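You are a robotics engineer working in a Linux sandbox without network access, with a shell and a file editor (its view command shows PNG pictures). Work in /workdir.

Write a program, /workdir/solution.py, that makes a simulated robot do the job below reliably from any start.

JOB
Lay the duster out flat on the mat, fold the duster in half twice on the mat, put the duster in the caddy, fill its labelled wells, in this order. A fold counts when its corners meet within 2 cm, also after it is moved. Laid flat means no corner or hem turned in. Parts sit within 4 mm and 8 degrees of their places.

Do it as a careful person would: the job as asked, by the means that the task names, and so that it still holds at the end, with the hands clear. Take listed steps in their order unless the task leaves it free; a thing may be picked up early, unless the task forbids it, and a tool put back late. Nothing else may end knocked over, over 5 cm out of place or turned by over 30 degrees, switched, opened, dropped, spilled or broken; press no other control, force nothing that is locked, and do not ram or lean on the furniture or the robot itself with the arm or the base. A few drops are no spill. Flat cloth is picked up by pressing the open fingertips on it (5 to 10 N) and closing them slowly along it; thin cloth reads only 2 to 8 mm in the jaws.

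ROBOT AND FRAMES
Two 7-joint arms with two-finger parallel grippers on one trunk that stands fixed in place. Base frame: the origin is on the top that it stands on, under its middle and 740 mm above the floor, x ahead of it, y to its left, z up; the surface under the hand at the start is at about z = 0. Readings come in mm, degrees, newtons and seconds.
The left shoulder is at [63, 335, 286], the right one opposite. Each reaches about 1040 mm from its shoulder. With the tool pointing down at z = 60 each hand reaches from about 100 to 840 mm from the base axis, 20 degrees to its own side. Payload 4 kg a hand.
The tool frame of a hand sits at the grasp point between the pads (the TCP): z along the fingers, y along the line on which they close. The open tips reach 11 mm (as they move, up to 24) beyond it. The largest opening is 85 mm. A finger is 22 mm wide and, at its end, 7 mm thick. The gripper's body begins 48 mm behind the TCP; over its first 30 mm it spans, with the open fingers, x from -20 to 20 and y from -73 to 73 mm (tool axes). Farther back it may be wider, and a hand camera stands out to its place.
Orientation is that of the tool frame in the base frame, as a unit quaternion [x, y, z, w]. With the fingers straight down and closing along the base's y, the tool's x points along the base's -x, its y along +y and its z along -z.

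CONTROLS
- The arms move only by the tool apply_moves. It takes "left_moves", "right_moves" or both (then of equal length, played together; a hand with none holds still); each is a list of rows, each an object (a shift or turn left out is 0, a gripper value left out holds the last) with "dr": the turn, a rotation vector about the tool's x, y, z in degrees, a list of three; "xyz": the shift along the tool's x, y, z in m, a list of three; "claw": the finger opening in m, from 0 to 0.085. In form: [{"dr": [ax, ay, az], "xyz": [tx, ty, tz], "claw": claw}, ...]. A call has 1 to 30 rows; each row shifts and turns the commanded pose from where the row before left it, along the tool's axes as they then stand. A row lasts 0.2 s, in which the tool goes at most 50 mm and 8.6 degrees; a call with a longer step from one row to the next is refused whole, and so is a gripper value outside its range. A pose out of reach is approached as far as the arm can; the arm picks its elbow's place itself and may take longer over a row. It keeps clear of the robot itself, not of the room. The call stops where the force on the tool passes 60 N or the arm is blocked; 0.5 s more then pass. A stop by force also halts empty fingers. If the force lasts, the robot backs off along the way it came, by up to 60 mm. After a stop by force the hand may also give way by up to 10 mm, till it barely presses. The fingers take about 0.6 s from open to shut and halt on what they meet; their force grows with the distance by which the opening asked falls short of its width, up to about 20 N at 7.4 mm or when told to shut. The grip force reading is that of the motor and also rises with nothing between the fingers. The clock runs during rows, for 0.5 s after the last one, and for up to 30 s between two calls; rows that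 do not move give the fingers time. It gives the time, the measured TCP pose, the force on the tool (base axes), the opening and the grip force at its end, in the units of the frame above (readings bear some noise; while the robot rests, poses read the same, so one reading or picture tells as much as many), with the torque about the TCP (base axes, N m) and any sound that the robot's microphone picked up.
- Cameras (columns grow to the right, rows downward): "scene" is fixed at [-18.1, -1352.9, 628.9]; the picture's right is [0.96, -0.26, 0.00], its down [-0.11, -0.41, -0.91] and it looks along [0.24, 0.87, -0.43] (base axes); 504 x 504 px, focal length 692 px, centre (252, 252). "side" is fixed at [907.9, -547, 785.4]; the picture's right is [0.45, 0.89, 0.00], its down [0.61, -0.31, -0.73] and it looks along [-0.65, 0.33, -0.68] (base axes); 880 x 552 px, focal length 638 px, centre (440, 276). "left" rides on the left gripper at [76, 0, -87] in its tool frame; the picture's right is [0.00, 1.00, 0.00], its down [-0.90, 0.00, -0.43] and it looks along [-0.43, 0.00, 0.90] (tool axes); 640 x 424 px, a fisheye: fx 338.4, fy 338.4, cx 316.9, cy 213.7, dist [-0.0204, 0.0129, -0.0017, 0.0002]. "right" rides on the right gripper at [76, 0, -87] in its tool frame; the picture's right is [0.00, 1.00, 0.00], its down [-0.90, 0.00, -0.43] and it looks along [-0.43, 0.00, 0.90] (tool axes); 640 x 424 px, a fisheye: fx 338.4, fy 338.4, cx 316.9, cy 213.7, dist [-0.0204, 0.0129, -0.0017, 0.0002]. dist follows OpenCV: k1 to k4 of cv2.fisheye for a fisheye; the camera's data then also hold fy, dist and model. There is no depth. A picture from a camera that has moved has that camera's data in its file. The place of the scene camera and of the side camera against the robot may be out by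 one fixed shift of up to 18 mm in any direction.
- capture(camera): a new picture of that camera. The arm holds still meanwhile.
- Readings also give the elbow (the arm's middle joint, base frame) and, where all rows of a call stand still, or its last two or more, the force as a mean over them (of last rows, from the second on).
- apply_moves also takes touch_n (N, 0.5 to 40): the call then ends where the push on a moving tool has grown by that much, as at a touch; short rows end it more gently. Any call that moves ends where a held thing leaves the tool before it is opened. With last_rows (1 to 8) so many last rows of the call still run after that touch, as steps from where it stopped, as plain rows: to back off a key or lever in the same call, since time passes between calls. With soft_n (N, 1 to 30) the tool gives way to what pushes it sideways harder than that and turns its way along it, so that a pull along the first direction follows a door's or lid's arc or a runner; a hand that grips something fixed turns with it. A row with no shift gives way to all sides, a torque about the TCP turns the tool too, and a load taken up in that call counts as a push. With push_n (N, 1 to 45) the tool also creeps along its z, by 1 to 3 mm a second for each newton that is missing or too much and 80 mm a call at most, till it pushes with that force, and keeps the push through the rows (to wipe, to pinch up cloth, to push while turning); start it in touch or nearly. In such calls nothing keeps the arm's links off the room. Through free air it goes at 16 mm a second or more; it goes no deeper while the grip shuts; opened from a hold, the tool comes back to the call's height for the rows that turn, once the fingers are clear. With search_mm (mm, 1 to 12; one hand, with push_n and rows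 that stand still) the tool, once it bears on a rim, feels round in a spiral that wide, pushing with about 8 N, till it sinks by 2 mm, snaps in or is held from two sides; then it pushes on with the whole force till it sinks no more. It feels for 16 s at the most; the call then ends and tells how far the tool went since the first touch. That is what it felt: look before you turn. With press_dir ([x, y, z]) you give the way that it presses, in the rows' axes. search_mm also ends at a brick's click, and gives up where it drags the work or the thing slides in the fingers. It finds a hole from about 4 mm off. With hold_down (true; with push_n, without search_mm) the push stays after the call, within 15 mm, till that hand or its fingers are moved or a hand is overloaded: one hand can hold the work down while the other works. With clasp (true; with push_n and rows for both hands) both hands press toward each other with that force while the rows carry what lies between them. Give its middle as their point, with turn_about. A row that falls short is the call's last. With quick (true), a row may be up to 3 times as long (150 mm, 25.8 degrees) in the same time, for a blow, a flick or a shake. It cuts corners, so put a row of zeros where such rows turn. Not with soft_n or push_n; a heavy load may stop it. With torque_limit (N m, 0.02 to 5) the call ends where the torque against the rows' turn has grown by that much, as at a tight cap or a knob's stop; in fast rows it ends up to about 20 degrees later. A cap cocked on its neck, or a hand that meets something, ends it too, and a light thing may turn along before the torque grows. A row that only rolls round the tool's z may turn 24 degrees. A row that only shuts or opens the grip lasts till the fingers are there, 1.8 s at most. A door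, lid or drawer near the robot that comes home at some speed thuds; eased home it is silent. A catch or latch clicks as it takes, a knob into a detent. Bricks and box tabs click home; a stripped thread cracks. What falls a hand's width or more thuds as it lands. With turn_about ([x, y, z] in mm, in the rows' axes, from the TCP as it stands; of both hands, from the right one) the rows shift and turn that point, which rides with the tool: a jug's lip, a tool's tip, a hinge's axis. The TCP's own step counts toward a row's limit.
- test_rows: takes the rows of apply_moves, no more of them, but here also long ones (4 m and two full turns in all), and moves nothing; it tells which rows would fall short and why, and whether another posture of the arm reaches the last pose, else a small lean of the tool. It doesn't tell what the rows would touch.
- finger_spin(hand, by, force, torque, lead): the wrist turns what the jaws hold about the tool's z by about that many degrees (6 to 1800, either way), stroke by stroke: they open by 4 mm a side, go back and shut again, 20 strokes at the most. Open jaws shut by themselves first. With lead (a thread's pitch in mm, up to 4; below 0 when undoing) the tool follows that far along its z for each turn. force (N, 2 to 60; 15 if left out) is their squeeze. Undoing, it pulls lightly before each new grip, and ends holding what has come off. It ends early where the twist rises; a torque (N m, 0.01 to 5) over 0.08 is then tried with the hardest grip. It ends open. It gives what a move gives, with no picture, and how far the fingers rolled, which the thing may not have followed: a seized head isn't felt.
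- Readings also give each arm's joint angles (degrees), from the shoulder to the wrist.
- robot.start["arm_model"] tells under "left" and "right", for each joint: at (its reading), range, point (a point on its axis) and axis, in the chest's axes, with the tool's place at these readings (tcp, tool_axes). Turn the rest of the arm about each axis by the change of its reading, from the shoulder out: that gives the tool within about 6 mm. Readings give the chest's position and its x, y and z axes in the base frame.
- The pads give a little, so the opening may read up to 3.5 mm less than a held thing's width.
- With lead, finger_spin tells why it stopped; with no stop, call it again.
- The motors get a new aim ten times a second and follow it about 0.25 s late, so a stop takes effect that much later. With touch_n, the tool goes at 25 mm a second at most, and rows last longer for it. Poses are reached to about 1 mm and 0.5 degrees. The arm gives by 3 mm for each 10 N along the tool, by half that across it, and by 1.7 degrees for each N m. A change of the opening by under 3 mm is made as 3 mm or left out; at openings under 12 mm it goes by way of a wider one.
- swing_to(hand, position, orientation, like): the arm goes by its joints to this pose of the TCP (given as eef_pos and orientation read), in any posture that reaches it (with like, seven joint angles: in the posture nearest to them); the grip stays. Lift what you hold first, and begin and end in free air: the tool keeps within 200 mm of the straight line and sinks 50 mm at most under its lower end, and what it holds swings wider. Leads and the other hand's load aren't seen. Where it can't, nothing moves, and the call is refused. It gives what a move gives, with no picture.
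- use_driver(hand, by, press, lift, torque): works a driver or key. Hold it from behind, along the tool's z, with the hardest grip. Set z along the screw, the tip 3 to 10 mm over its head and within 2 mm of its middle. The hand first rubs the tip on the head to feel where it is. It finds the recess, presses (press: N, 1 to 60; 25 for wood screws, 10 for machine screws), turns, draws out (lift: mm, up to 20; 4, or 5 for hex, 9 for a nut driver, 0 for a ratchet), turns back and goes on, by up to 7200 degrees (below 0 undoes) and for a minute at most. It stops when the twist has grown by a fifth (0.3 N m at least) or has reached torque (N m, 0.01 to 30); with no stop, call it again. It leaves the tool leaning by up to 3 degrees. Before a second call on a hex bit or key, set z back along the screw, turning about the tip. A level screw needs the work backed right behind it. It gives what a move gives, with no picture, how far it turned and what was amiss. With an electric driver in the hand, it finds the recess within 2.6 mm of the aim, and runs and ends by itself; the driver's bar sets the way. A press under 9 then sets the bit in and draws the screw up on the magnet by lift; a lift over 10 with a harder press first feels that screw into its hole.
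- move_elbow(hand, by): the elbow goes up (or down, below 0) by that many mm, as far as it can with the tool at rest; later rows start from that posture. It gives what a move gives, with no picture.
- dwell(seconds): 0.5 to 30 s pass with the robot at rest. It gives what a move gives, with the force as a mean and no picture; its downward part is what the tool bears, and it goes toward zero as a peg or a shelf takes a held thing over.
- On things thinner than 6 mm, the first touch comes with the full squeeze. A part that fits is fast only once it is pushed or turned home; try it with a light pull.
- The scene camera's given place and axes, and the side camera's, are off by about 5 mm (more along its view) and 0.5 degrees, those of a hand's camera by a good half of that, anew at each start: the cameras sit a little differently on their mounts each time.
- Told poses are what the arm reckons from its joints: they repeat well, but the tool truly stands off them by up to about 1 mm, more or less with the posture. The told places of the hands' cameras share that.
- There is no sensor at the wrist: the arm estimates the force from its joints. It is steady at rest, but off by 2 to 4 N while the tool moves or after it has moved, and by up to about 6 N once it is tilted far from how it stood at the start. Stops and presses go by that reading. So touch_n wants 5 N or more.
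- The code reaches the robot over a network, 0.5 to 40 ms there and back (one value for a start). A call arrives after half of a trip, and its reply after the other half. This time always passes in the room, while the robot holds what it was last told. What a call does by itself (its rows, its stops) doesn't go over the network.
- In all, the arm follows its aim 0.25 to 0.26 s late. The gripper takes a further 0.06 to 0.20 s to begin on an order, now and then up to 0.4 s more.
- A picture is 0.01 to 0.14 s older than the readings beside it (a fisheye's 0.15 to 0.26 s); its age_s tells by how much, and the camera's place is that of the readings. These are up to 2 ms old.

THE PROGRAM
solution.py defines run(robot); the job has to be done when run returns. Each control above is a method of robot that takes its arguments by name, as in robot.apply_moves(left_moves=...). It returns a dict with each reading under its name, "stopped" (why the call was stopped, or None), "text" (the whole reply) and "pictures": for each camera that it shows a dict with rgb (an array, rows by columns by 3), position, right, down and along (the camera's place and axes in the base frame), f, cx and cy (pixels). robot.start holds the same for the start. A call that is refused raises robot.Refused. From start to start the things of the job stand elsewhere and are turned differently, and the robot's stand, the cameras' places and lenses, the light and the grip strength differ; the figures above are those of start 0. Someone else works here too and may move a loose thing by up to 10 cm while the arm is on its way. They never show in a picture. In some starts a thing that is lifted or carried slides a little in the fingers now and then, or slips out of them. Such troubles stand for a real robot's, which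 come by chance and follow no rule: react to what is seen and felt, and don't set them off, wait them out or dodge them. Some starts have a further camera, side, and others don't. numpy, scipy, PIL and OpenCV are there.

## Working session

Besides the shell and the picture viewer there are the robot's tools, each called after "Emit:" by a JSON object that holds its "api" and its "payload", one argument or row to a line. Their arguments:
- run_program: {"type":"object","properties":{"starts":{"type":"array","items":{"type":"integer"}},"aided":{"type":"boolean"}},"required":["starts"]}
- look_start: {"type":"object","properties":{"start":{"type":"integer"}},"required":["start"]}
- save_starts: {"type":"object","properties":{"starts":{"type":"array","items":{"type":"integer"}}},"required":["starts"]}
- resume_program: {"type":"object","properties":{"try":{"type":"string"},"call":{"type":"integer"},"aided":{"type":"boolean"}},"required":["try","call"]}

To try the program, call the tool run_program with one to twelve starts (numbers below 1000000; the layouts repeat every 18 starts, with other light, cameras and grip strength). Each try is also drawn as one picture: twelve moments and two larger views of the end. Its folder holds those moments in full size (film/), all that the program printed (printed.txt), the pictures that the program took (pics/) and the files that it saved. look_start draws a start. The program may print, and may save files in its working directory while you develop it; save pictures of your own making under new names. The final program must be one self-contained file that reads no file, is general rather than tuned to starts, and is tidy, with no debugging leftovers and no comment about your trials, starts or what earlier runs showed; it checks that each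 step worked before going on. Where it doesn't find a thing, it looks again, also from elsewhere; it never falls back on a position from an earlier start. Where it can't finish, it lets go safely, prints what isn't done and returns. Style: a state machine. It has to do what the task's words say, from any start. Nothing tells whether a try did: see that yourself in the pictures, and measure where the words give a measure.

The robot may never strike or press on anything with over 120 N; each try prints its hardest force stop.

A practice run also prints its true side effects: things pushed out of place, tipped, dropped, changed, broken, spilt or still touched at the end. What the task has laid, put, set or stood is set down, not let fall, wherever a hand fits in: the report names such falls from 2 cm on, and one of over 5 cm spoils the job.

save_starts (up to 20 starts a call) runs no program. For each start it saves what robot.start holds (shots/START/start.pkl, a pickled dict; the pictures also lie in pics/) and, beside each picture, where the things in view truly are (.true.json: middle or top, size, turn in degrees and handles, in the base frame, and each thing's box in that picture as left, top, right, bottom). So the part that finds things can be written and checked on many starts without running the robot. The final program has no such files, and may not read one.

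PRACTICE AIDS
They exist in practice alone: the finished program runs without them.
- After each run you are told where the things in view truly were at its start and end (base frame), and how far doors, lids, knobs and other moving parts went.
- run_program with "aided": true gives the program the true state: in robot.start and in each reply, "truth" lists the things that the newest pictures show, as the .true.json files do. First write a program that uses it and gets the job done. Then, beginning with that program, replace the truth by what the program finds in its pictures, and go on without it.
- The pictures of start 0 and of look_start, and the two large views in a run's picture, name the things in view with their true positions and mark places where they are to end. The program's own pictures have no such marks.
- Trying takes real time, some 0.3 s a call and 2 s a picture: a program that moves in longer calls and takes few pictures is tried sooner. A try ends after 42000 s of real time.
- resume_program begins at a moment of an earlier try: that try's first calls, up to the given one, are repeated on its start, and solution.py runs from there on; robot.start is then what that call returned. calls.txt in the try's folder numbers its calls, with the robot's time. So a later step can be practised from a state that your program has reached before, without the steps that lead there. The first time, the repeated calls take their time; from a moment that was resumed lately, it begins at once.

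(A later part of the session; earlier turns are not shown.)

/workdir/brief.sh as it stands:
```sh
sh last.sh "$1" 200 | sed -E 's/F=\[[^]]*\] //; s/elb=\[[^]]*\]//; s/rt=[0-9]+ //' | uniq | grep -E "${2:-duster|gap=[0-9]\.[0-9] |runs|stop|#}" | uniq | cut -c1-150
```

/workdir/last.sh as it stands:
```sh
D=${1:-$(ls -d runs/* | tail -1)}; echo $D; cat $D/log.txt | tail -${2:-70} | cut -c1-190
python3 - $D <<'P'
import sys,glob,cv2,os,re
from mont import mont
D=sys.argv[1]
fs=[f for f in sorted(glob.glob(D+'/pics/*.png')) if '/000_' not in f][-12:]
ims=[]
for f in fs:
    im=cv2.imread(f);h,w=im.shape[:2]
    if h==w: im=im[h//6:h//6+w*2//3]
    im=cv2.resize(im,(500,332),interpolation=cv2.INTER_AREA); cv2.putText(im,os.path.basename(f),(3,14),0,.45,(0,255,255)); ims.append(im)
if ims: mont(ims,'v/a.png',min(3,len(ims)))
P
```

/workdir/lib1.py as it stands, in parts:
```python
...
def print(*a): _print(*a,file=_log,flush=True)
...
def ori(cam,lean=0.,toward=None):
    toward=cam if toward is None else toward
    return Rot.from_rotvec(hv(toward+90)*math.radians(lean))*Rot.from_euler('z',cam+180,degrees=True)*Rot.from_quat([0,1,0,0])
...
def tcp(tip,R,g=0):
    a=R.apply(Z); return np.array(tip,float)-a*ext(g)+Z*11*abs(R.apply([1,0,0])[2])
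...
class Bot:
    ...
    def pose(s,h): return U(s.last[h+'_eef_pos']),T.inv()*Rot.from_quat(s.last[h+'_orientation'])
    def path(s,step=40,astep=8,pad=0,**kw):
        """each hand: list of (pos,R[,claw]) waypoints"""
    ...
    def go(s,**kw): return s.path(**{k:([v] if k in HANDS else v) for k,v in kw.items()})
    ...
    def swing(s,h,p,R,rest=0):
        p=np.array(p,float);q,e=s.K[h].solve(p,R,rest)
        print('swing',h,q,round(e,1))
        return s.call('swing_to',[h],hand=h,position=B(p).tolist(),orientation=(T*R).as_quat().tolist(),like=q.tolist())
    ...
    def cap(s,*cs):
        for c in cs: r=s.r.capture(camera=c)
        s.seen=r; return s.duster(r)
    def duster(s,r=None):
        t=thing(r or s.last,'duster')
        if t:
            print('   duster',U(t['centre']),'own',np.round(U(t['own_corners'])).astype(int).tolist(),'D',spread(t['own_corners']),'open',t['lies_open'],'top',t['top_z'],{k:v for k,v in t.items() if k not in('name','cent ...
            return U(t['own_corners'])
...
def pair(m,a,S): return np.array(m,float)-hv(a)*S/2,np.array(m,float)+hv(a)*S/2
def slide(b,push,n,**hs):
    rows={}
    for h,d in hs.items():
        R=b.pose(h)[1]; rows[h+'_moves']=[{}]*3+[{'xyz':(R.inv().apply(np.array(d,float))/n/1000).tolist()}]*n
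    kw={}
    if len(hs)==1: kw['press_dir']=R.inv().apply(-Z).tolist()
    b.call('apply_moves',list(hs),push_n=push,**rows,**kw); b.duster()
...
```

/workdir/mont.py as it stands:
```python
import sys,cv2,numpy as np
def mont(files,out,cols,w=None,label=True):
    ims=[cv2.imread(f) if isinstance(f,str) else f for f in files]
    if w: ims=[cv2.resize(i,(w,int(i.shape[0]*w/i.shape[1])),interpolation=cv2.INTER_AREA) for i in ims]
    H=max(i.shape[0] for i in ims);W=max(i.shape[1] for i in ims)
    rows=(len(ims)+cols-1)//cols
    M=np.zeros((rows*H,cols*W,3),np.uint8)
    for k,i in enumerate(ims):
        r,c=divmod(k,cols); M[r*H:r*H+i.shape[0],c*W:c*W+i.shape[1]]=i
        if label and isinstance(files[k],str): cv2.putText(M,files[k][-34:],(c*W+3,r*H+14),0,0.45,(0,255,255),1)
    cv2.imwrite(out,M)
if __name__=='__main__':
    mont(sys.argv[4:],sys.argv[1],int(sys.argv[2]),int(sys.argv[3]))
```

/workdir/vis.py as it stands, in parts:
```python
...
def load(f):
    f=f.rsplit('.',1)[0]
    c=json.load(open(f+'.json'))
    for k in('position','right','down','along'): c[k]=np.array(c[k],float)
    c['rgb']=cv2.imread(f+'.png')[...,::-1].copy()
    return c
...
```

Emit:
{"api": "resume_program", "payload": {
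  "try": "048_start4",
  "call": 91,
  "aided": true
}}

```text
start 4: the program ran to its end; ended at 207 s after 17 calls; force stops 0; side effects: none; picture: runs/052_start4/film.png
truly, at the start (base frame, mm): duster middle [393.0, -526.0, 17.0], its own corners [[247.0, -512.0, 12.0], [364.0, -676.0, 5.0], [498.0, -587.0, 5.0], [402.0, -381.0, 5.0]], 34% lying open; mat top [110.0, -103.0, 2.0], turned 45.0 degrees; caddy top [391.0, -525.0, 4.0], turned 34.0 degrees; caddy middle [423.0, -503.0, 13.0], turned -56.0 degrees; tool oil dropper middle [174.0, -436.0, 54.0], turned -32.0 degrees; polish tin middle [396.0, -254.0, 23.0], turned 71.0 degrees; grease stick middle [266.0, -404.0, 40.0], turned 110.0 degrees; round brush middle [287.0, -322.0, 53.0], turned -50.0 degrees; deep twenty-four socket middle [585.0, -682.0, 33.0], turned -57.0 degrees; spark plug socket middle [641.0, -623.0, 32.0], turned -66.0 degrees; short thirty-two socket middle [524.0, -744.0, 19.0], turned 151.0 degrees; tall socket extension middle [639.0, -740.0, 63.0], turned -75.0 degrees; deep eighteen socket middle [576.0, -797.0, 33.0], turned 165.0 degrees; drive adaptor middle [705.0, -565.0, 20.0], turned -58.0 degrees; deep twenty-seven socket middle [699.0, -679.0, 33.0], turned -60.0 degrees; short twenty-four socket middle [756.0, -619.0, 19.0], turned 175.0 degrees
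truly, at the end (base frame, mm): duster middle [300.0, -64.0, 8.0], its own corners [[181.0, -25.0, 5.0], [187.0, -51.0, 3.0], [188.0, -95.0, 3.0], [189.0, -107.0, 4.0]], 27% lying open; mat top [110.0, -103.0, 2.0], turned 45.0 degrees; caddy top [391.0, -525.0, 4.0], turned 34.0 degrees; caddy middle [423.0, -503.0, 13.0], turned -56.0 degrees; tool oil dropper middle [601.0, -171.0, 54.0], turned 146.0 degrees; polish tin middle [616.0, -317.0, 23.0], turned 65.0 degrees; grease stick middle [652.0, -227.0, 40.0], turned -96.0 degrees; round brush middle [767.0, -304.0, 14.0], turned 64.0 degrees
```

```bash
cd /workdir; sh brief.sh "" .
```

```text
runs/052_start4
t=184.5 l [335.  177.5  94.6] gap=2.0 g=24.6 J=[ 56  47   3  82   3  26 -12]  
t=184.5 r [335.4  44.9  80.7] gap=2.8 g=24.8 J=[-10  53  11  94 -27  84 122]  
   duster [212.1 118.8  27. ] own [[371, 21, 87], [359, 24, 74], [31, 66, 3], [39, 56, 5]] D (342, 353) open 0.45 top 110.0 {}
swing left [ 75.8  51.8  39.7  83.2 -50.3  35.   27.5] 0.0
t=187.7 l [335.1 177.4  95. ] gap=2.0 g=24.7 J=[ 75  51  38  84 -49  34  27]  
   duster [212.1 118.8  27. ] own [[371, 21, 86], [359, 24, 74], [32, 66, 3], [39, 56, 5]] D (342, 352) open 0.45 top 109.0 {}
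t=191.6 l [214.9 203.7 153.2] gap=2.0 g=24.3 J=[ 59  36  14  88 -13  48 124]  
t=191.6 r [216.9  87.6 134.6] gap=4.5 g=24.8 J=[  4  27   1 118 -26  58 134]  
   duster [170.4 146.4  50. ] own [[255, 75, 148], [247, 82, 134], [52, 59, 3], [62, 50, 5]] D (204, 250) open 0.27 top 172.0 {}
t=194.8 l [ 98.6 222.3  70.3] gap=2.5 g=25.2 J=[ 39  36 -12 106   2  37 159]  
t=194.8 r [98.  92.8 67.4] gap=2.8 g=24.8 J=[111  42  56 130 -20  33   2]  
   duster [123.7 153.4  19. ] own [[83, 78, 95], [92, 74, 85], [52, 59, 3], [62, 50, 5]] D (43, 99) open 0.24 top 97.0 {}
   duster [123.7 153.4  19. ] own [[83, 78, 95], [93, 74, 85], [52, 59, 3], [62, 50, 5]] D (44, 99) open 0.24 top 97.0 {}
t=197.6 l [ 68.4 223.   39.1] gap=2.0 g=24.6 J=[ 39  38 -12 113   5  28 157]  
t=197.6 r [71.5 92.3 31.2] gap=2.8 g=24.8 J=[106  49  33 120   8  39 -40]  
   duster [112.4 157.7  10. ] own [[51, 78, 55], [62, 74, 47], [55, 57, 3], [66, 48, 5]] D (34, 60) open 0.24 top 57.0 {}
t=199.5 l [ 68.2 223.   39.2] gap=30.0 g=0.0 J=[ 38  38 -13 113   5  28 157]  
t=199.5 r [83.1 73.2 32.7] gap=19.3 g=0.1 J=[106  50  32 121   7  41 -39]  
   duster [107.5 161.2   8. ] own [[-4, 104, 5], [18, 92, 3], [51, 61, 3], [59, 52, 3]] D (81, 81) open 0.26 top 29.0 {}
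t=201.0 l [ 64.1 244.8  96.6] gap=30.0 g=0.1 J=[ 36  31 -13 110   5  40 158]  
t=201.0 r [27.7 78.3 57.5] gap=19.6 g=0.1 J=[107  46  27 113   9  53 -46]  
   duster [106.8 161.9   8. ] own [[-5, 105, 5], [18, 91, 3], [49, 61, 3], [59, 53, 4]] D (82, 82) open 0.27 top 33.0 {}
t=202.6 l [ 23.7 244.4 216. ] gap=30.0 g=0.1 J=[ 33  15 -16 108   1  58 161]  
t=202.6 r [ 48.1  78.6 167.7] gap=19.6 g=0.1 J=[ 80   9  22 127  -5  45  -9]  
   duster [106.8 161.9   8. ] own [[-5, 105, 5], [18, 91, 3], [49, 61, 3], [59, 53, 4]] D (82, 82) open 0.27 top 33.0 {}
t=205.4 r [329.   59.6 251.9] gap=19.6 g=0.0 J=[ 41  16  45 104 -10  75   7]  
t=206.7 l [129.9 150.1 280.3] gap=85.1 g=0.1 J=[ 50  36 -15  64   5  93 146]  
   duster [106.8 161.9   8. ] own [[-5, 105, 5], [18, 91, 3], [49, 61, 3], [59, 53, 4]] D (82, 82) open 0.27 top 33.0 {}
```

View /workdir/v/a.png

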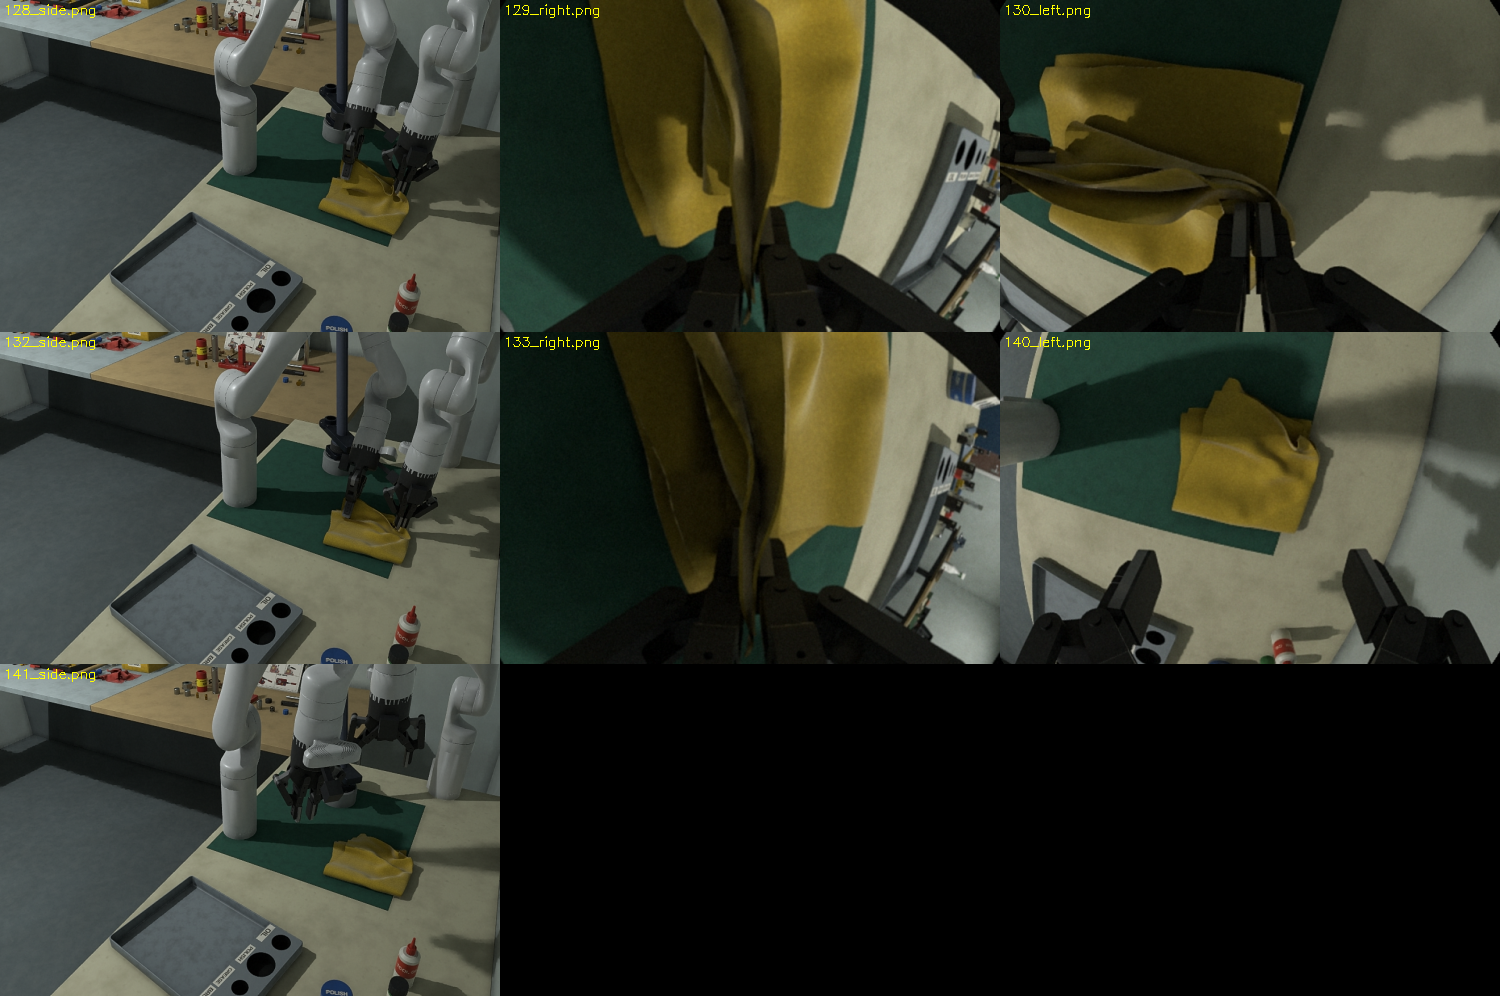

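```bash
cd /workdir; head -76 runs/047_start4/calls.txt | tail -7; cat > e43.py <<'E'
def run(robot):
    b=Bot(robot)
    R=ori(0);S=290
    def W(*ws):
        o={'left':[],'right':[]}
        for u,v,z in ws:
            l,r=pair([u,v,z],0,S);o['left'].append((tcp(l,R),R));o['right'].append((tcp(r,R),R))
        return o
    b.path(**W((160,25,195)),step=12,pad=5);b.duster()
    b.path(**W((150,60,135),(125,130,65),(100,190,12)),step=20);b.duster()
    b.go(left=(None,None,36),right=(None,None,36),pad=1)
    b.go(left=(b.pose('left')[0]+[0,0,120],None,0),right=(b.pose('right')[0]+[0,0,120],None,0));c=b.duster()
    R=ori(90)
    for (u,v,d,f) in[(230,70,[-15,0,0],3),(100,65,[-15,0,0],2),(230,70,[0,15,0],5)]:
        b.path(right=[(tcp([u,v,50],R),R),(tcp([u,v,9],R),R)])
        slide(b,f,3,right=d)
        b.go(right=(b.pose('right')[0]+[0,0,50],None));b.duster()
    b.cap('right')
E
cat lib1.py e43.py > solution.py
```

```text
70 142.2 s apply_moves
71 145.2 s apply_moves
72 146.8 s apply_moves
73 151.9 s apply_moves
74 154.8 s apply_moves
75 158.3 s apply_moves
76 159.6 s apply_moves
```

Emit:
{"api": "resume_program", "payload": {
  "try": "047_start4",
  "call": 74,
  "aided": true
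}}

```text
start 4: the program ran to its end; ended at 178 s after 14 calls; force stops 0; side effects: none; picture: runs/053_start4/film.png
truly, at the start (base frame, mm): duster middle [393.0, -526.0, 17.0], its own corners [[247.0, -512.0, 12.0], [364.0, -676.0, 5.0], [498.0, -587.0, 5.0], [402.0, -381.0, 5.0]], 34% lying open; mat top [110.0, -103.0, 2.0], turned 45.0 degrees; caddy top [391.0, -525.0, 4.0], turned 34.0 degrees; caddy middle [423.0, -503.0, 13.0], turned -56.0 degrees; tool oil dropper middle [174.0, -436.0, 54.0], turned -32.0 degrees; polish tin middle [396.0, -254.0, 23.0], turned 71.0 degrees; grease stick middle [266.0, -404.0, 40.0], turned 110.0 degrees; round brush middle [287.0, -322.0, 53.0], turned -50.0 degrees; deep twenty-four socket middle [585.0, -682.0, 33.0], turned -57.0 degrees; spark plug socket middle [641.0, -623.0, 32.0], turned -66.0 degrees; short thirty-two socket middle [524.0, -744.0, 19.0], turned 151.0 degrees; tall socket extension middle [639.0, -740.0, 63.0], turned -75.0 degrees; deep eighteen socket middle [576.0, -797.0, 33.0], turned 165.0 degrees; drive adaptor middle [705.0, -565.0, 20.0], turned -58.0 degrees; deep twenty-seven socket middle [699.0, -679.0, 33.0], turned -60.0 degrees; short twenty-four socket middle [756.0, -619.0, 19.0], turned 175.0 degrees
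truly, at the end (base frame, mm): duster middle [274.0, -83.0, 5.0], its own corners [[364.0, -265.0, 11.0], [362.0, -258.0, 1.0], [109.0, -21.0, 3.0], [91.0, -50.0, 13.0]], 50% lying open; mat top [110.0, -103.0, 2.0], turned 45.0 degrees; caddy top [391.0, -525.0, 4.0], turned 34.0 degrees; caddy middle [423.0, -503.0, 13.0], turned -56.0 degrees; tool oil dropper middle [601.0, -171.0, 54.0], turned 146.0 degrees; polish tin middle [616.0, -317.0, 23.0], turned 65.0 degrees; grease stick middle [652.0, -227.0, 40.0], turned -96.0 degrees; round brush middle [767.0, -304.0, 14.0], turned 64.0 degrees
```

```bash
cd /workdir; sh last.sh | cut -c1-140
```

```text
runs/053_start4
t=157.3 rt=18 l [ 15.1  24.5 219.3] F=[0.6, 1.2, 0.8] gap=2.0 g=24.6 J=[ 77  22  -3  96   2  62 -36] elb=[-206  192  676] 
t=157.3 rt=18 r [304.9  25.2 218.9] F=[-0.1, -0.4, -0.2] gap=2.5 g=23.1 J=[ 46   3  42 122  -2  56 -47] elb=[ 132 -168  706] 
   duster [154.9  24.7 114. ] own [[337, 11, 35], [331, 31, 30], [-15, 40, 31], [-11, 20, 31]] D (353, 353) open 0.1 top 209.0 {}
t=160.8 rt=28 l [-44.8 189.5  34.9] F=[-0.2, 0.3, -0.9] gap=2.0 g=25.2 J=[ 58  31  -3 132   4  16 -19] elb=[-128  228  646] 
t=160.8 rt=28 r [244.  190.5  36.1] F=[1.5, -0.7, 0.3] gap=2.5 g=23.2 J=[ 46  39  27 115 -32  33 -42] elb=[124  71 611] 
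   duster [103.9 123.7   6. ] own [[295, 54, 11], [289, 59, 1], [-59, 59, 3], [-53, 25, 13]] D (354, 354) open 0.48 top 30.0 {}
t=162.1 rt=9 l [-44.9 189.4  34.9] F=[-0.3, 0.2, -1.0] gap=36.1 g=0.0 J=[ 58  31  -3 132   4  16 -19] elb=[-127  228  646] 
t=162.1 rt=9 r [244.  190.4  36.1] F=[1.4, -0.6, 0.1] gap=36.4 g=0.1 J=[ 46  39  27 115 -32  33 -42] elb=[125  71 611] 
t=163.6 rt=6 l [-45.3 189.9 155.2] F=[-0.3, 1.0, 0.3] gap=0.0 g=19.1 J=[ 55  13  -6 124   2  42 -16] elb=[-248  260  696] 
t=163.6 rt=6 r [244.9 190.4 156.2] F=[0.6, -1.5, 0.1] gap=0.0 g=18.3 J=[ 55  26  38 109 -20  52 -52] elb=[ 99  -9 662] 
   duster [103.9 125.2   5. ] own [[295, 54, 11], [290, 58, 1], [-59, 58, 3], [-53, 25, 13]] D (354, 354) open 0.51 top 25.0 {}
t=166.9 rt=4 r [229.5  69.7  33.1] F=[0.7, -0.3, -0.2] gap=0.0 g=18.6 J=[ 27  30   5 136 -10  14  31] elb=[195   6 648] 
t=168.6 rt=9 r [215.   70.1  28.5] F=[1.1, -1.0, 2.9] gap=0.0 g=18.3 J=[ 30  31   5 137 -11  12  29] elb=[187  13 646] 
   duster [102.5 125.2   5. ] own [[287, 51, 11], [281, 54, 1], [-59, 58, 3], [-53, 25, 13]] D (347, 347) open 0.5 top 25.0 {}
t=169.5 rt=4 r [214.2  69.9  78. ] F=[1.0, -1.1, -0.4] gap=0.0 g=18.0 J=[ 33  22   9 135  -8  23  27] elb=[163 -44 676] 
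   duster [103.2 124.5   5. ] own [[291, 52, 11], [285, 54, 1], [-59, 58, 3], [-53, 25, 13]] D (350, 350) open 0.51 top 25.0 {}
t=171.1 rt=3 r [99.8 64.1 33.5] F=[-0.3, -1.1, 1.4] gap=0.0 g=18.2 J=[ 53  29   4 141 -12  10   8] elb=[101   9 653] 
t=172.8 rt=8 r [85.6 64.4 32.7] F=[-1.2, -1.7, 0.7] gap=0.0 g=18.8 J=[ 57  30   5 140 -13  10   5] elb=[ 89   9 652] 
   duster [103.2 124.5   5. ] own [[291, 52, 11], [285, 54, 1], [-59, 58, 3], [-53, 25, 13]] D (350, 350) open 0.51 top 25.0 {}
t=173.7 rt=2 r [85.1 64.5 83.1] F=[0.0, -1.5, -0.1] gap=0.0 g=18.5 J=[ 62  20  10 138 -10  23   2] elb=[ 90 -59 682] 
   duster [103.2 124.5   5. ] own [[291, 52, 11], [285, 54, 1], [-59, 58, 3], [-53, 25, 13]] D (350, 350) open 0.51 top 25.0 {}
t=175.4 rt=3 r [230.4  70.3  32.7] F=[0.4, -0.8, 0.1] gap=0.0 g=18.2 J=[ 27  30   5 136 -10  14  32] elb=[198   6 648] 
t=177.1 rt=11 r [230.3  84.1  28.3] F=[-0.5, -2.3, 5.4] gap=0.0 g=18.2 J=[ 28  32   5 134 -10  15  31] elb=[196  16 642] 
   duster [101.8 130.1   5. ] own [[291, 64, 11], [285, 69, 1], [-59, 57, 3], [-51, 24, 13]] D (349, 349) open 0.5 top 25.0 {}
t=178.0 rt=5 r [229.5  84.7  77.1] F=[-0.2, -0.8, -0.6] gap=0.0 g=18.6 J=[ 31  23   8 132  -8  25  28] elb=[172 -35 672] 
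   duster [101.8 130.1   5. ] own [[294, 65, 11], [288, 69, 1], [-59, 57, 3], [-51, 24, 13]] D (353, 353) open 0.5 top 25.0 {}
   duster [101.8 130.1   5. ] own [[294, 65, 11], [288, 69, 1], [-59, 57, 3], [-51, 24, 13]] D (353, 353) open 0.5 top 25.0 {}
```

```bash
cd /workdir; for r in runs/0[0-4]*; do f=$r/log.txt; [ -f $f ] || f=$r/printed.txt; echo "$r $(grep -E 'open 0\.(9[0-9]|4[6-9]|5[0-3])' $f | sed -E 's/.*own (\[\[.*\]\]).*open ([0-9.]+).*/\1 \2/' | uniq | tail -1)"; done 2>/dev/null | cut -c1-120; cat vis.py; python3 - <<'E'
import json,glob
for s in (0,4,9):
    f=glob.glob(f'shots/{s}/**/*scene*.true.json',recursive=True)[0]
    for t in json.load(open(f)):
        if 'duster' in t['name']: print(t)
E
```

```text
runs/002_start4 
runs/003_start4 
runs/004_start4 
runs/005_start4 
runs/006_start4 [[250, -120, 1], [269, 206, 1], [-88, 222, 3], [-49, -122, 3]] 0.91
runs/007_start4 [[212, -156, 3], [244, 179, 3], [-111, 206, 3], [-88, -141, 3]] 0.92
runs/008_start4 [[226, -158, 5], [247, 173, 10], [-79, 228, 3], [-72, -122, 3]] 0.91
runs/009_start4 [[277, 219, 3], [258, -120, 13], [-59, -134, 3], [-78, 216, 4]] 0.98
runs/010_start4 [[269, 210, 3], [226, -111, 18], [-91, -131, 10], [-83, 221, 4]] 0.98
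runs/011_start4 
runs/012_start4 
runs/013_start4 [[247, -142, 15], [269, 206, 1], [-87, 224, 3], [-90, -128, 5]] 0.98
runs/014_start4 [[267, 209, 5], [272, 205, 1], [-83, 231, 3], [-57, 214, 15]] 0.52
runs/015_start4 [[267, 209, 5], [272, 205, 1], [-83, 231, 3], [-66, 223, 19]] 0.52
runs/016_start4 [[266, 202, 32], [266, 212, 2], [-88, 223, 3], [-74, 206, 27]] 0.49
runs/017_start4 [[240, 218, 8], [265, 214, 1], [-90, 220, 3], [-86, 214, 16]] 0.52
runs/018_start4 [[276, 206, 11], [266, 195, 8], [-87, 223, 3], [-77, 226, 20]] 0.48
runs/019_start4 [[222, 216, 75], [260, 218, 1], [-81, 225, 7], [-59, 218, 69]] 0.46
runs/020_start4 [[231, 180, 3], [224, 169, 3], [-87, 223, 3], [-76, 225, 21]] 0.46
runs/021_start4 [[256, 49, 13], [251, 56, 1], [-103, 54, 3], [-96, 48, 7]] 0.51
runs/022_start4 [[256, 49, 13], [251, 56, 1], [-103, 54, 3], [-96, 48, 7]] 0.51
runs/023_start4 [[256, 49, 13], [251, 56, 1], [-103, 54, 3], [-96, 48, 7]] 0.51
runs/024_start4 [[256, 49, 13], [251, 56, 1], [-103, 54, 3], [-96, 48, 7]] 0.51
runs/025_start4 [[256, 49, 13], [251, 56, 1], [-103, 54, 3], [-96, 48, 7]] 0.51
runs/026_start4 [[237, 46, 14], [240, 55, 3], [-93, 58, 3], [-81, 48, 6]] 0.47
runs/027_start4 [[235, 52, 14], [231, 56, 3], [-85, 47, 3], [-78, 41, 7]] 0.46
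runs/028_start4 [[240, 49, 14], [235, 53, 3], [-84, 50, 3], [-77, 45, 7]] 0.46
runs/029_start4 [[232, 42, 14], [240, 54, 3], [-83, 48, 3], [-76, 42, 8]] 0.47
runs/030_start4 
runs/031_start4 [[274, 217, 1], [264, 226, 11], [-84, 221, 4], [-84, 214, 3]] 0.51
runs/032_start4 [[269, 216, 5], [248, 221, 9], [-65, 221, 5], [-76, 213, 8]] 0.49
runs/033_start4 [[252, 197, 1], [244, 207, 16], [-77, 218, 4], [-78, 211, 3]] 0.49
runs/034_start4 [[234, 216, 4], [223, 218, 17], [-76, 228, 4], [-77, 220, 3]] 0.48
runs/035_start4 
runs/036_start4 
runs/037_start4 [[285, 228, 1], [274, 236, 4], [-68, 231, 4], [-69, 223, 3]] 0.52
runs/038_start4 [[281, 221, 1], [246, 231, 2], [-69, 231, 4], [-69, 224, 3]] 0.49
runs/039_start4 
runs/040_start4 [[256, 78, 13], [251, 80, 1], [-100, 76, 3], [-93, 69, 7]] 0.48
runs/041_start4 [[258, 54, 8], [234, 35, 3], [-115, 49, 5], [-88, 56, 7]] 0.49
runs/042_start4 [[256, 49, 13], [251, 56, 1], [-103, 54, 3], [-96, 48, 7]] 0.51
runs/043_start4 [[238, 74, 7], [276, 93, 1], [-78, 57, 3], [-70, 52, 7]] 0.46
runs/044_start4 [[236, 28, 12], [243, 45, 3], [-95, 45, 3], [-74, 32, 7]] 0.49
runs/045_start4 
runs/046_start4 [[285, 67, 6], [273, 65, 1], [-78, 63, 3], [-65, 47, 4]] 0.47
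runs/047_start4 [[286, 47, 9], [278, 53, 1], [-77, 52, 3], [-69, 43, 6]] 0.51
runs/048_start4 
runs/049_start4 
import json,numpy as np,cv2,math
from lib0 import uv,touv,S2
def load(f):
    f=f.rsplit('.',1)[0]
    c=json.load(open(f+'.json'))
    for k in('position','right','down','along'): c[k]=np.array(c[k],float)
    c['rgb']=cv2.imread(f+'.png')[...,::-1].copy()
    return c
def project(c,P):
    d=np.asarray(P,float)-c['position']
    x,y,z=d@c['right'],d@c['down'],d@c['along']
    if c.get('model')=='fisheye':
        r=np.hypot(x,y)+1e-9; th=np.arctan2(r,z); k=c['dist']; t2=th*th
        s=th*(1+t2*(k[0]+t2*(k[1]+t2*(k[2]+t2*k[3]))))/r
        return np.stack([c['cx']+c['f']*x*s,c['cy']+c['fy']*y*s],-1)
    return np.stack([c['cx']+c['f']*x/z,c['cy']+c['f']*y/z],-1)
def ray(c,px):
    px=np.asarray(px,float)
    x=(px[...,0]-c['cx'])/c['f']; y=(px[...,1]-c['cy'])/c.get('fy',c['f'])
    if c.get('model')=='fisheye':
        rd=np.hypot(x,y)+1e-12; th=rd.copy(); k=c['dist']
        for _ in range(8):
            t2=th*th; th=rd/(1+t2*(k[0]+t2*(k[1]+t2*(k[2]+t2*k[3]))))
        x,y,z=x/rd*np.sin(th),y/rd*np.sin(th),np.cos(th)
    else: z=np.ones_like(x)
    d=x[...,None]*c['right']+y[...,None]*c['down']+z[...,None]*c['along']
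    return d/np.linalg.norm(d,axis=-1,keepdims=True)
def hit(c,px,z):
    d=ray(c,px); return c['position']+d*((z-c['position'][2])/d[...,2])[...,None]
def ortho(c,z=0,u0=-450,u1=850,v0=-300,v1=500,s=1.,grid=True):
    U,V=np.meshgrid(np.arange(u0,u1,1/s),np.arange(v1,v0,-1/s))
    P=np.stack([110+(U+V)*S2,-103+(V-U)*S2,np.full(U.shape,float(z))],-1)
    p=project(c,P).astype(np.float32)
    im=cv2.remap(c['rgb'][...,::-1].copy(),p[...,0],p[...,1],cv2.INTER_CUBIC)
    if grid:
        for u in range(-400,900,100):
            x=int((u-u0)*s); cv2.line(im,(x,0),(x,im.shape[0]),(120,120,0),1); cv2.putText(im,str(u),(x+2,12),0,.4,(0,255,255))
        for v in range(-300,600,100):
            y=int((v1-v)*s); cv2.line(im,(0,y),(im.shape[1],y),(120,120,0),1); cv2.putText(im,str(v),(2,y-2),0,.4,(0,255,255))
    return imTraceback (most recent call last):
  File "<stdin>", line 5, in <module>
TypeError: string indices must be integers, not 'str'
```

```bash
cd /workdir; grep -E "^t=" runs/052_start4/log.txt | cut -c1-150; python3 -c "
import cv2
a=cv2.imread('runs/052_start4/pics/132_side.png')[100:420,480:830]
cv2.imwrite('v/b.png',cv2.resize(a,None,fx=3,fy=3,interpolation=cv2.INTER_CUBIC))"
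```

```text
t=184.5 rt=22 l [335.  177.5  94.6] F=[-1.9, -2.1, 3.6] gap=2.0 g=24.6 J=[ 56  47   3  82   3  26 -12] elb=[-38 218 573] 
t=184.5 rt=22 r [335.4  44.9  80.7] F=[1.0, 0.2, -0.2] gap=2.8 g=24.8 J=[-10  53  11  94 -27  84 122] elb=[403  -7 540] 
t=187.7 rt=29 l [335.1 177.4  95. ] F=[-1.6, -0.4, 3.0] gap=2.0 g=24.7 J=[ 75  51  38  84 -49  34  27] elb=[-52 113 547] 
t=191.6 rt=40 l [214.9 203.7 153.2] F=[-11.5, -11.5, 5.2] gap=2.0 g=24.3 J=[ 59  36  14  88 -13  48 124] elb=[-102  216  627] 
t=191.6 rt=40 r [216.9  87.6 134.6] F=[10.9, 10.8, -1.1] gap=4.5 g=24.8 J=[  4  27   1 118 -26  58 134] elb=[254 -54 660] 
t=194.8 rt=39 l [ 98.6 222.3  70.3] F=[-12.1, -17.4, 2.3] gap=2.5 g=25.2 J=[ 39  36 -12 106   2  37 159] elb=[-94 300 625] 
t=194.8 rt=39 r [98.  92.8 67.4] F=[11.3, 17.4, -1.5] gap=2.8 g=24.8 J=[111  42  56 130 -20  33   2] elb=[-133  -73  595] 
t=197.6 rt=29 l [ 68.4 223.   39.1] F=[-12.3, -21.6, 2.9] gap=2.0 g=24.6 J=[ 39  38 -12 113   5  28 157] elb=[-86 305 618] 
t=197.6 rt=29 r [71.5 92.3 31.2] F=[13.0, 21.7, 0.5] gap=2.8 g=24.8 J=[106  49  33 120   8  39 -40] elb=[-154  -37  559] 
t=199.5 rt=18 l [ 68.2 223.   39.2] F=[0.5, 1.5, -0.4] gap=30.0 g=0.0 J=[ 38  38 -13 113   5  28 157] elb=[-86 306 618] 
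t=199.5 rt=18 r [83.1 73.2 32.7] F=[-1.2, -0.7, 2.4] gap=19.3 g=0.1 J=[106  50  32 121   7  41 -39] elb=[-153  -33  556] 
t=201.0 rt=8 l [ 64.1 244.8  96.6] F=[-0.7, 0.8, -0.3] gap=30.0 g=0.1 J=[ 36  31 -13 110   5  40 158] elb=[-129  308  647] 
t=201.0 rt=8 r [27.7 78.3 57.5] F=[0.5, -1.0, 0.1] gap=19.6 g=0.1 J=[107  46  27 113   9  53 -46] elb=[-143  -47  574] 
t=202.6 rt=1 l [ 23.7 244.4 216. ] F=[0.7, 0.5, 0.7] gap=30.0 g=0.1 J=[ 33  15 -16 108   1  58 161] elb=[-237  298  692] 
t=202.6 rt=1 r [ 48.1  78.6 167.7] F=[1.4, -0.5, -0.7] gap=19.6 g=0.1 J=[ 80   9  22 127  -5  45  -9] elb=[  91 -137  701] 
t=205.4 rt=3 r [329.   59.6 251.9] F=[-0.5, -0.7, 0.9] gap=19.6 g=0.0 J=[ 41  16  45 104 -10  75   7] elb=[141 -78 690] 
t=206.7 rt=1 l [129.9 150.1 280.3] F=[-0.3, 0.8, -0.2] gap=85.1 g=0.1 J=[ 50  36 -15  64   5  93 146] elb=[-98 255 629] 
```

View /workdir/v/b.png

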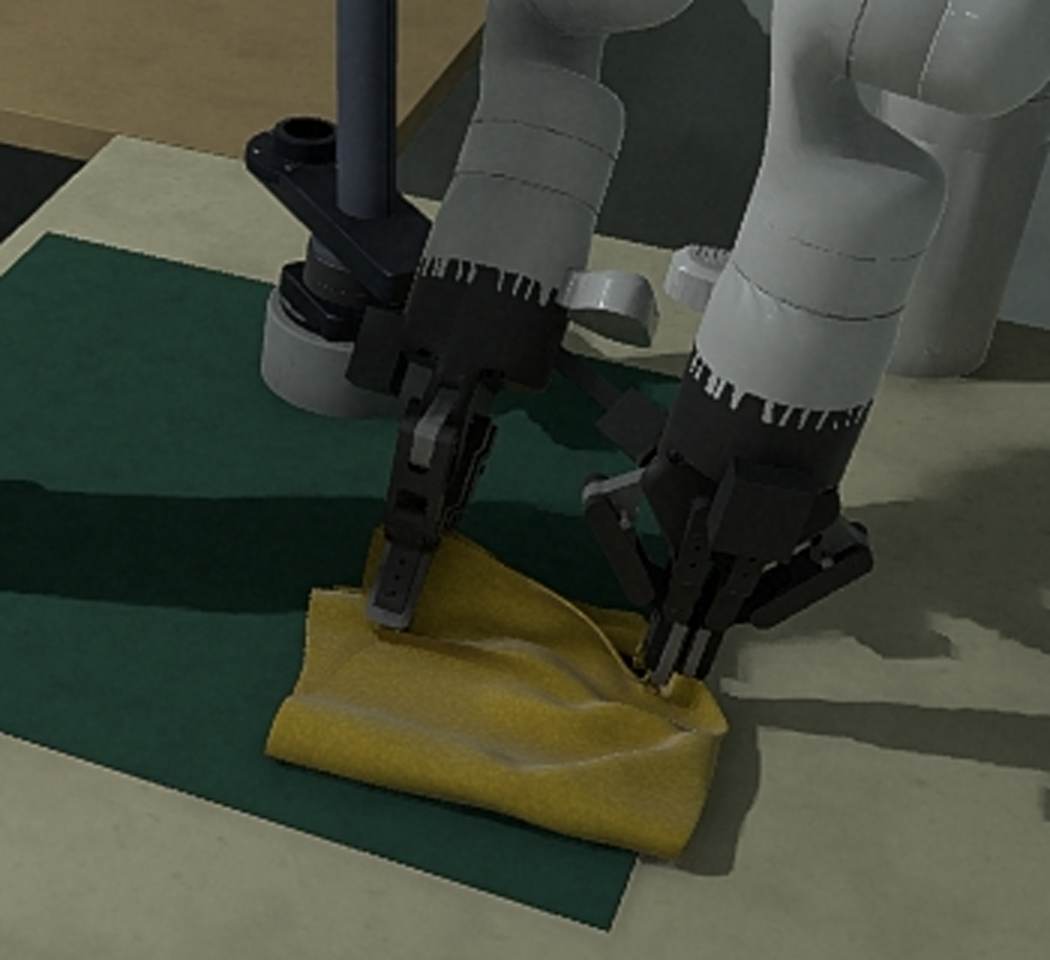

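```bash
cd /workdir; cat >> lib1.py <<'E'
def thread(b,ur,vs,dz=0):
    RL=ori(0,20,180)
    b.path(left=[(tcp([ur-25,vs,80],RL),RL),(tcp([ur-2,vs,7],RL,40),RL)],step=35)
    b.go(left=(None,None,0),pad=2);b.duster()
    RL=ori(0,32,180)
    b.go(left=(tcp([ur-30,vs-28,115],RL),RL),step=20);c=b.duster()
    k=c[:2].mean(0)*[1,1,0]
    R=ori(175,50,15)
    b.swing('right',[ur+100,vs-13,140],R)
    b.path(right=[([ur+40,vs-30,90],R,80),([ur-5,vs-43,55],R,80)],step=18);b.duster()
    b.go(right=(None,None,22),pad=1);b.duster()
    R=ori(135,50,0)
    b.go(right=([ur+8,vs-103,35],R),left=(tcp([ur-32,vs-20,145],RL),RL),step=12);b.duster()
    b.go(right=(None,None,0),pad=2);c=b.duster()
    p,R=b.pose('right');print('# in jaws',R.inv().apply(c[:2]-p))
    b.cap('right')
def over(b,vs=190,du=38,dv=18,lean=45,S=125):
    b.path(right=[([275,vs-115,60],ori(130,50,0)),([335,vs-145,80],ori(130,50,0))],left=[([255,vs,130],ori(0,25,180)),([322,vs-15,95],ori(0,25,180))],step=20);c=b.duster()
    b.swing('left',*b.pose('left'),rest=40)
    F=c[2:,0].mean()+15;V=c[2:,1].mean()-4;FL=F+180
    b.path(right=[([FL+70,V+20,125],ori(160,40,0)),([FL,V+25,135],ori(165,30,0))],left=[([FL+65,V+140,140],ori(-55,15,180)),([FL,V+135,150],ori(-120,10,170))],step=20);b.duster()
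    assert not b.last['stopped']
    b.path(right=[([FL-50,V+22,115],ori(125,0,180)),([F+70,V+dv,65],ori(90,25,175))],left=[([FL-50,V+138,122],ori(-155,5,100)),([F+70,V+dv+S-5,70],ori(-165,5,90))],step=20);c=b.duster()
    assert not b.last['stopped']
    b.cap('left','right')
    F=c[2:,0].mean();V=c[2:,1].mean()
    RR=ori(90,lean,172);RL=ori(-170,5,90)
    b.go(right=(tcp([F+du,V+dv,15],RR),RR),left=(tcp([F+32,V+dv+S,11],RL),RL),step=15);c=b.duster()
    p,R=b.pose('right');print('# in jaws',R.inv().apply(c[:2]-p))
    b.cap('side')
    b.go(right=(None,None,14),left=(None,None,30),pad=1);b.duster()
    b.go(right=(b.pose('right')[0]+[-45,3,12],None),left=(b.pose('left')[0]+[0,10,60],None),step=15);b.duster()
    b.go(right=(b.pose('right')[0]+[20,0,110],ori(90)),left=(b.pose('left')[0]+[-40,0,120],None));b.duster()
    b.go(right=([330,60,250],ori(45,10)))
    b.go(left=([130,150,280],ori(-165,12,0),85))
    b.cap('left','side')
E
cat > e44.py <<'E'
def run(robot):
    b=Bot(robot)
    thread(b,250,208)
    over(b)
E
cat lib1.py e44.py > solution.py
```

```text
(no output)
```

Emit:
{"api": "resume_program", "payload": {
  "try": "047_start4",
  "call": 77,
  "aided": true
}}

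```text
start 4: the program ran to its end; ended at 207 s after 24 calls; force stops 0; side effects: none; picture: runs/054_start4/film.png
truly, at the start (base frame, mm): duster middle [393.0, -526.0, 17.0], its own corners [[247.0, -512.0, 12.0], [364.0, -676.0, 5.0], [498.0, -587.0, 5.0], [402.0, -381.0, 5.0]], 34% lying open; mat top [110.0, -103.0, 2.0], turned 45.0 degrees; caddy top [391.0, -525.0, 4.0], turned 34.0 degrees; caddy middle [423.0, -503.0, 13.0], turned -56.0 degrees; tool oil dropper middle [174.0, -436.0, 54.0], turned -32.0 degrees; polish tin middle [396.0, -254.0, 23.0], turned 71.0 degrees; grease stick middle [266.0, -404.0, 40.0], turned 110.0 degrees; round brush middle [287.0, -322.0, 53.0], turned -50.0 degrees; deep twenty-four socket middle [585.0, -682.0, 33.0], turned -57.0 degrees; spark plug socket middle [641.0, -623.0, 32.0], turned -66.0 degrees; short thirty-two socket middle [524.0, -744.0, 19.0], turned 151.0 degrees; tall socket extension middle [639.0, -740.0, 63.0], turned -75.0 degrees; deep eighteen socket middle [576.0, -797.0, 33.0], turned 165.0 degrees; drive adaptor middle [705.0, -565.0, 20.0], turned -58.0 degrees; deep twenty-seven socket middle [699.0, -679.0, 33.0], turned -60.0 degrees; short twenty-four socket middle [756.0, -619.0, 19.0], turned 175.0 degrees
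truly, at the end (base frame, mm): duster middle [303.0, -53.0, 9.0], its own corners [[178.0, -11.0, 3.0], [193.0, -39.0, 8.0], [186.0, -84.0, 3.0], [188.0, -95.0, 5.0]], 27% lying open; mat top [110.0, -103.0, 2.0], turned 45.0 degrees; caddy top [391.0, -525.0, 4.0], turned 34.0 degrees; caddy middle [423.0, -503.0, 13.0], turned -56.0 degrees; tool oil dropper middle [601.0, -171.0, 54.0], turned 146.0 degrees; polish tin middle [616.0, -317.0, 23.0], turned 65.0 degrees; grease stick middle [652.0, -227.0, 40.0], turned -96.0 degrees; round brush middle [767.0, -304.0, 14.0], turned 64.0 degrees
```

```bash
cd /workdir; sh last.sh | grep -vE 'swing' | sed -E 's/rt=[0-9]+ //; s/elb.*\]//; s/g=[0-9.]+ //' | uniq | cut -c1-130
```

```text
runs/054_start4
t=163.8 l [240.6 207.3  31.8] F=[0.9, 0.3, 2.7] gap=40.0 J=[ 54  46   2 100   5  15 -13]  
t=165.3 l [239.6 207.6  31.8] F=[0.6, 0.6, 3.0] gap=2.0 J=[ 54  46   2 100   5  15 -13]  
   duster [ 99.7 132.2   4. ] own [[286, 47, 9], [278, 53, 1], [-77, 52, 3], [-69, 43, 6]] D (363, 363) open 0.5 top 18.0 {}
t=167.0 l [208.  180.5 141.8] F=[1.3, -0.2, 1.7] gap=2.0 J=[ 67  29  12 114   6   6 -18]  
   duster [ 99.  135.8  25. ] own [[293, 89, 1], [284, 95, 1], [-68, 51, 3], [-58, 42, 6]] D (363, 363) open 0.42 top 132.0 {}
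t=175.1 r [350.3 194.9 140. ] F=[-1.7, -0.5, 0.7] gap=80.4 J=[ -1  61  -2  58 -22 105 132]  
t=177.4 r [244.7 164.8  54.5] F=[-0.7, -1.1, 1.4] gap=80.4 J=[  3  59  -4  84 -24  81 138]  
   duster [ 99.  135.8  25. ] own [[293, 89, 1], [284, 95, 1], [-68, 51, 3], [-58, 42, 6]] D (363, 363) open 0.42 top 132.0 {}
t=179.1 r [244.9 164.8  54.3] F=[-0.6, -1.1, 1.4] gap=22.1 J=[  3  59  -4  84 -24  81 138]  
   duster [ 99.7 137.9  24. ] own [[293, 101, 2], [284, 106, 1], [-65, 51, 3], [-55, 42, 6]] D (362, 362) open 0.41 top 132.0 {}
t=180.8 l [205.2 187.2 170.8] F=[-0.3, 0.3, 2.1] gap=2.0 J=[ 66  25  11 113   6  11 -17]  
t=180.8 r [258.2 104.5  35.3] F=[-0.7, -0.8, 1.1] gap=22.1 J=[ -3  56   6 100 -34  72 123]  
   duster [109.6 143.5  37. ] own [[281, 90, 34], [273, 98, 21], [-49, 60, 3], [-39, 52, 6]] D (331, 332) open 0.38 top 161.0 {}
t=182.3 r [258.2 104.4  35.3] F=[-0.7, -0.7, 1.2] gap=2.8 J=[ -3  56   6 100 -34  72 123]  
   duster [109.6 143.5  38. ] own [[281, 88, 34], [269, 92, 26], [-49, 60, 3], [-39, 52, 6]] D (331, 332) open 0.39 top 162.0 {}
# in jaws [[-22.3  -0.3 -16.5]
 [-18.7   1.   -2.2]]
   duster [109.6 143.5  38. ] own [[281, 88, 34], [269, 92, 26], [-49, 60, 3], [-39, 52, 6]] D (331, 332) open 0.39 top 162.0 {}
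t=184.4 l [322.2 176.2  95.3] F=[0.2, 0.1, 3.2] gap=2.0 J=[ 57  46   4  85   3  24 -12]  
t=184.4 r [335.   45.7  80.7] F=[-0.8, -1.4, 0.2] gap=2.8 J=[-10  53  11  94 -27  84 121]  
   duster [198.  125.9  24. ] own [[356, 28, 80], [345, 31, 72], [15, 76, 3], [23, 65, 5]] D (345, 353) open 0.45 top 108.0 {}
t=187.6 l [322.  176.6  95.2] F=[-0.4, 0.3, 3.2] gap=2.0 J=[ 75  50  37  86 -48  32  26]  
t=191.5 l [213.3 200.3 149.7] F=[-0.9, -0.7, 3.0] gap=2.0 J=[ 59  36  12  88 -11  48 122]  
t=191.5 r [213.5  91.8 134.8] F=[0.7, 0.1, 1.3] gap=2.8 J=[  5  28   0 117 -26  59 133]  
   duster [158.4 154.1  46. ] own [[240, 86, 138], [231, 88, 127], [38, 66, 3], [48, 59, 5]] D (203, 244) open 0.28 top 167.0 {}
t=194.9 l [104.9 205.   69.9] F=[0.7, 1.5, 0.4] gap=2.0 J=[ 44  37  -8 105  -1  38 160]  
t=194.9 r [102.8  84.3  65. ] F=[-1.3, -1.9, -1.1] gap=2.8 J=[112  43  57 130 -22  33   3]  
   duster [117.4 158.4  17. ] own [[96, 64, 80], [103, 67, 67], [39, 66, 3], [49, 58, 5]] D (64, 96) open 0.25 top 85.0 {}
   duster [117.4 158.4  17. ] own [[97, 64, 80], [103, 68, 67], [39, 66, 3], [49, 58, 5]] D (64, 96) open 0.25 top 86.0 {}
t=198.2 l [ 79.5 204.4  40.2] F=[-2.7, -4.5, 8.8] gap=2.0 J=[ 42  39 -13 110   9  31 155]  
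t=198.2 r [65.2 83.7 33.6] F=[1.8, 2.2, -0.2] gap=2.8 J=[102  53  23 112  15  53 -49]  
   duster [106.8 163.3  10. ] own [[54, 65, 47], [64, 67, 38], [41, 66, 3], [52, 59, 6]] D (23, 46) open 0.25 top 47.0 {}
# in jaws [[-20.6   0.3 -15.3]
 [-17.    1.6  -1.8]]
   duster [106.8 163.3  10. ] own [[54, 65, 47], [64, 67, 38], [41, 66, 3], [52, 59, 6]] D (23, 46) open 0.25 top 47.0 {}
t=200.6 l [ 80.5 203.2  41.1] F=[-0.5, -0.2, 0.2] gap=30.0 J=[ 42  39 -13 110   9  31 154]  
t=200.6 r [65.7 81.8 33.4] F=[-0.6, -0.8, -0.6] gap=13.7 J=[102  53  23 113  14  52 -50]  
   duster [105.4 166.2  10. ] own [[36, 84, 53], [44, 93, 52], [41, 66, 3], [49, 59, 4]] D (34, 59) open 0.25 top 53.0 {}
t=202.1 l [ 76.2 217.6  95.7] F=[0.2, 0.4, 0.0] gap=30.0 J=[ 37  33 -17 108   8  40 157]  
t=202.1 r [20.6 84.8 45. ] F=[-0.1, -0.8, 0.0] gap=13.7 J=[104  52  20 106  13  60 -52]  
   duster [101.1 171.8   9. ] own [[-17, 113, 3], [13, 104, 8], [40, 67, 3], [49, 61, 5]] D (85, 85) open 0.27 top 42.0 {}
t=204.0 l [ 43.8 219.1 217.2] F=[9.8, -9.8, -0.1] gap=30.5 J=[ 34  18 -20 105   2  58 160]  
t=204.0 r [ 35.9  86.4 157.5] F=[-10.6, 10.4, 1.8] gap=13.7 J=[ 71  11   8 126   0  42 -15]  
   duster [101.1 171.8   9. ] own [[-17, 113, 3], [13, 104, 8], [40, 67, 3], [49, 61, 5]] D (85, 85) open 0.27 top 42.0 {}
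t=205.2 r [ 99.9  77.7 174.9] F=[-1.1, -0.3, -0.6] gap=13.7 J=[ 65   9  10 126   4  49 -15]  stopped in row 4 (left hand): the arm
t=206.7 l [120.  194.  241.7] F=[14.6, 22.1, -24.8] gap=79.5 J=[ 41  27 -19  85   7  71 150]  
   duster [101.1 171.8   9. ] own [[-17, 113, 3], [13, 104, 8], [40, 67, 3], [49, 61, 5]] D (85, 85) open 0.27 top 42.0 {}
```

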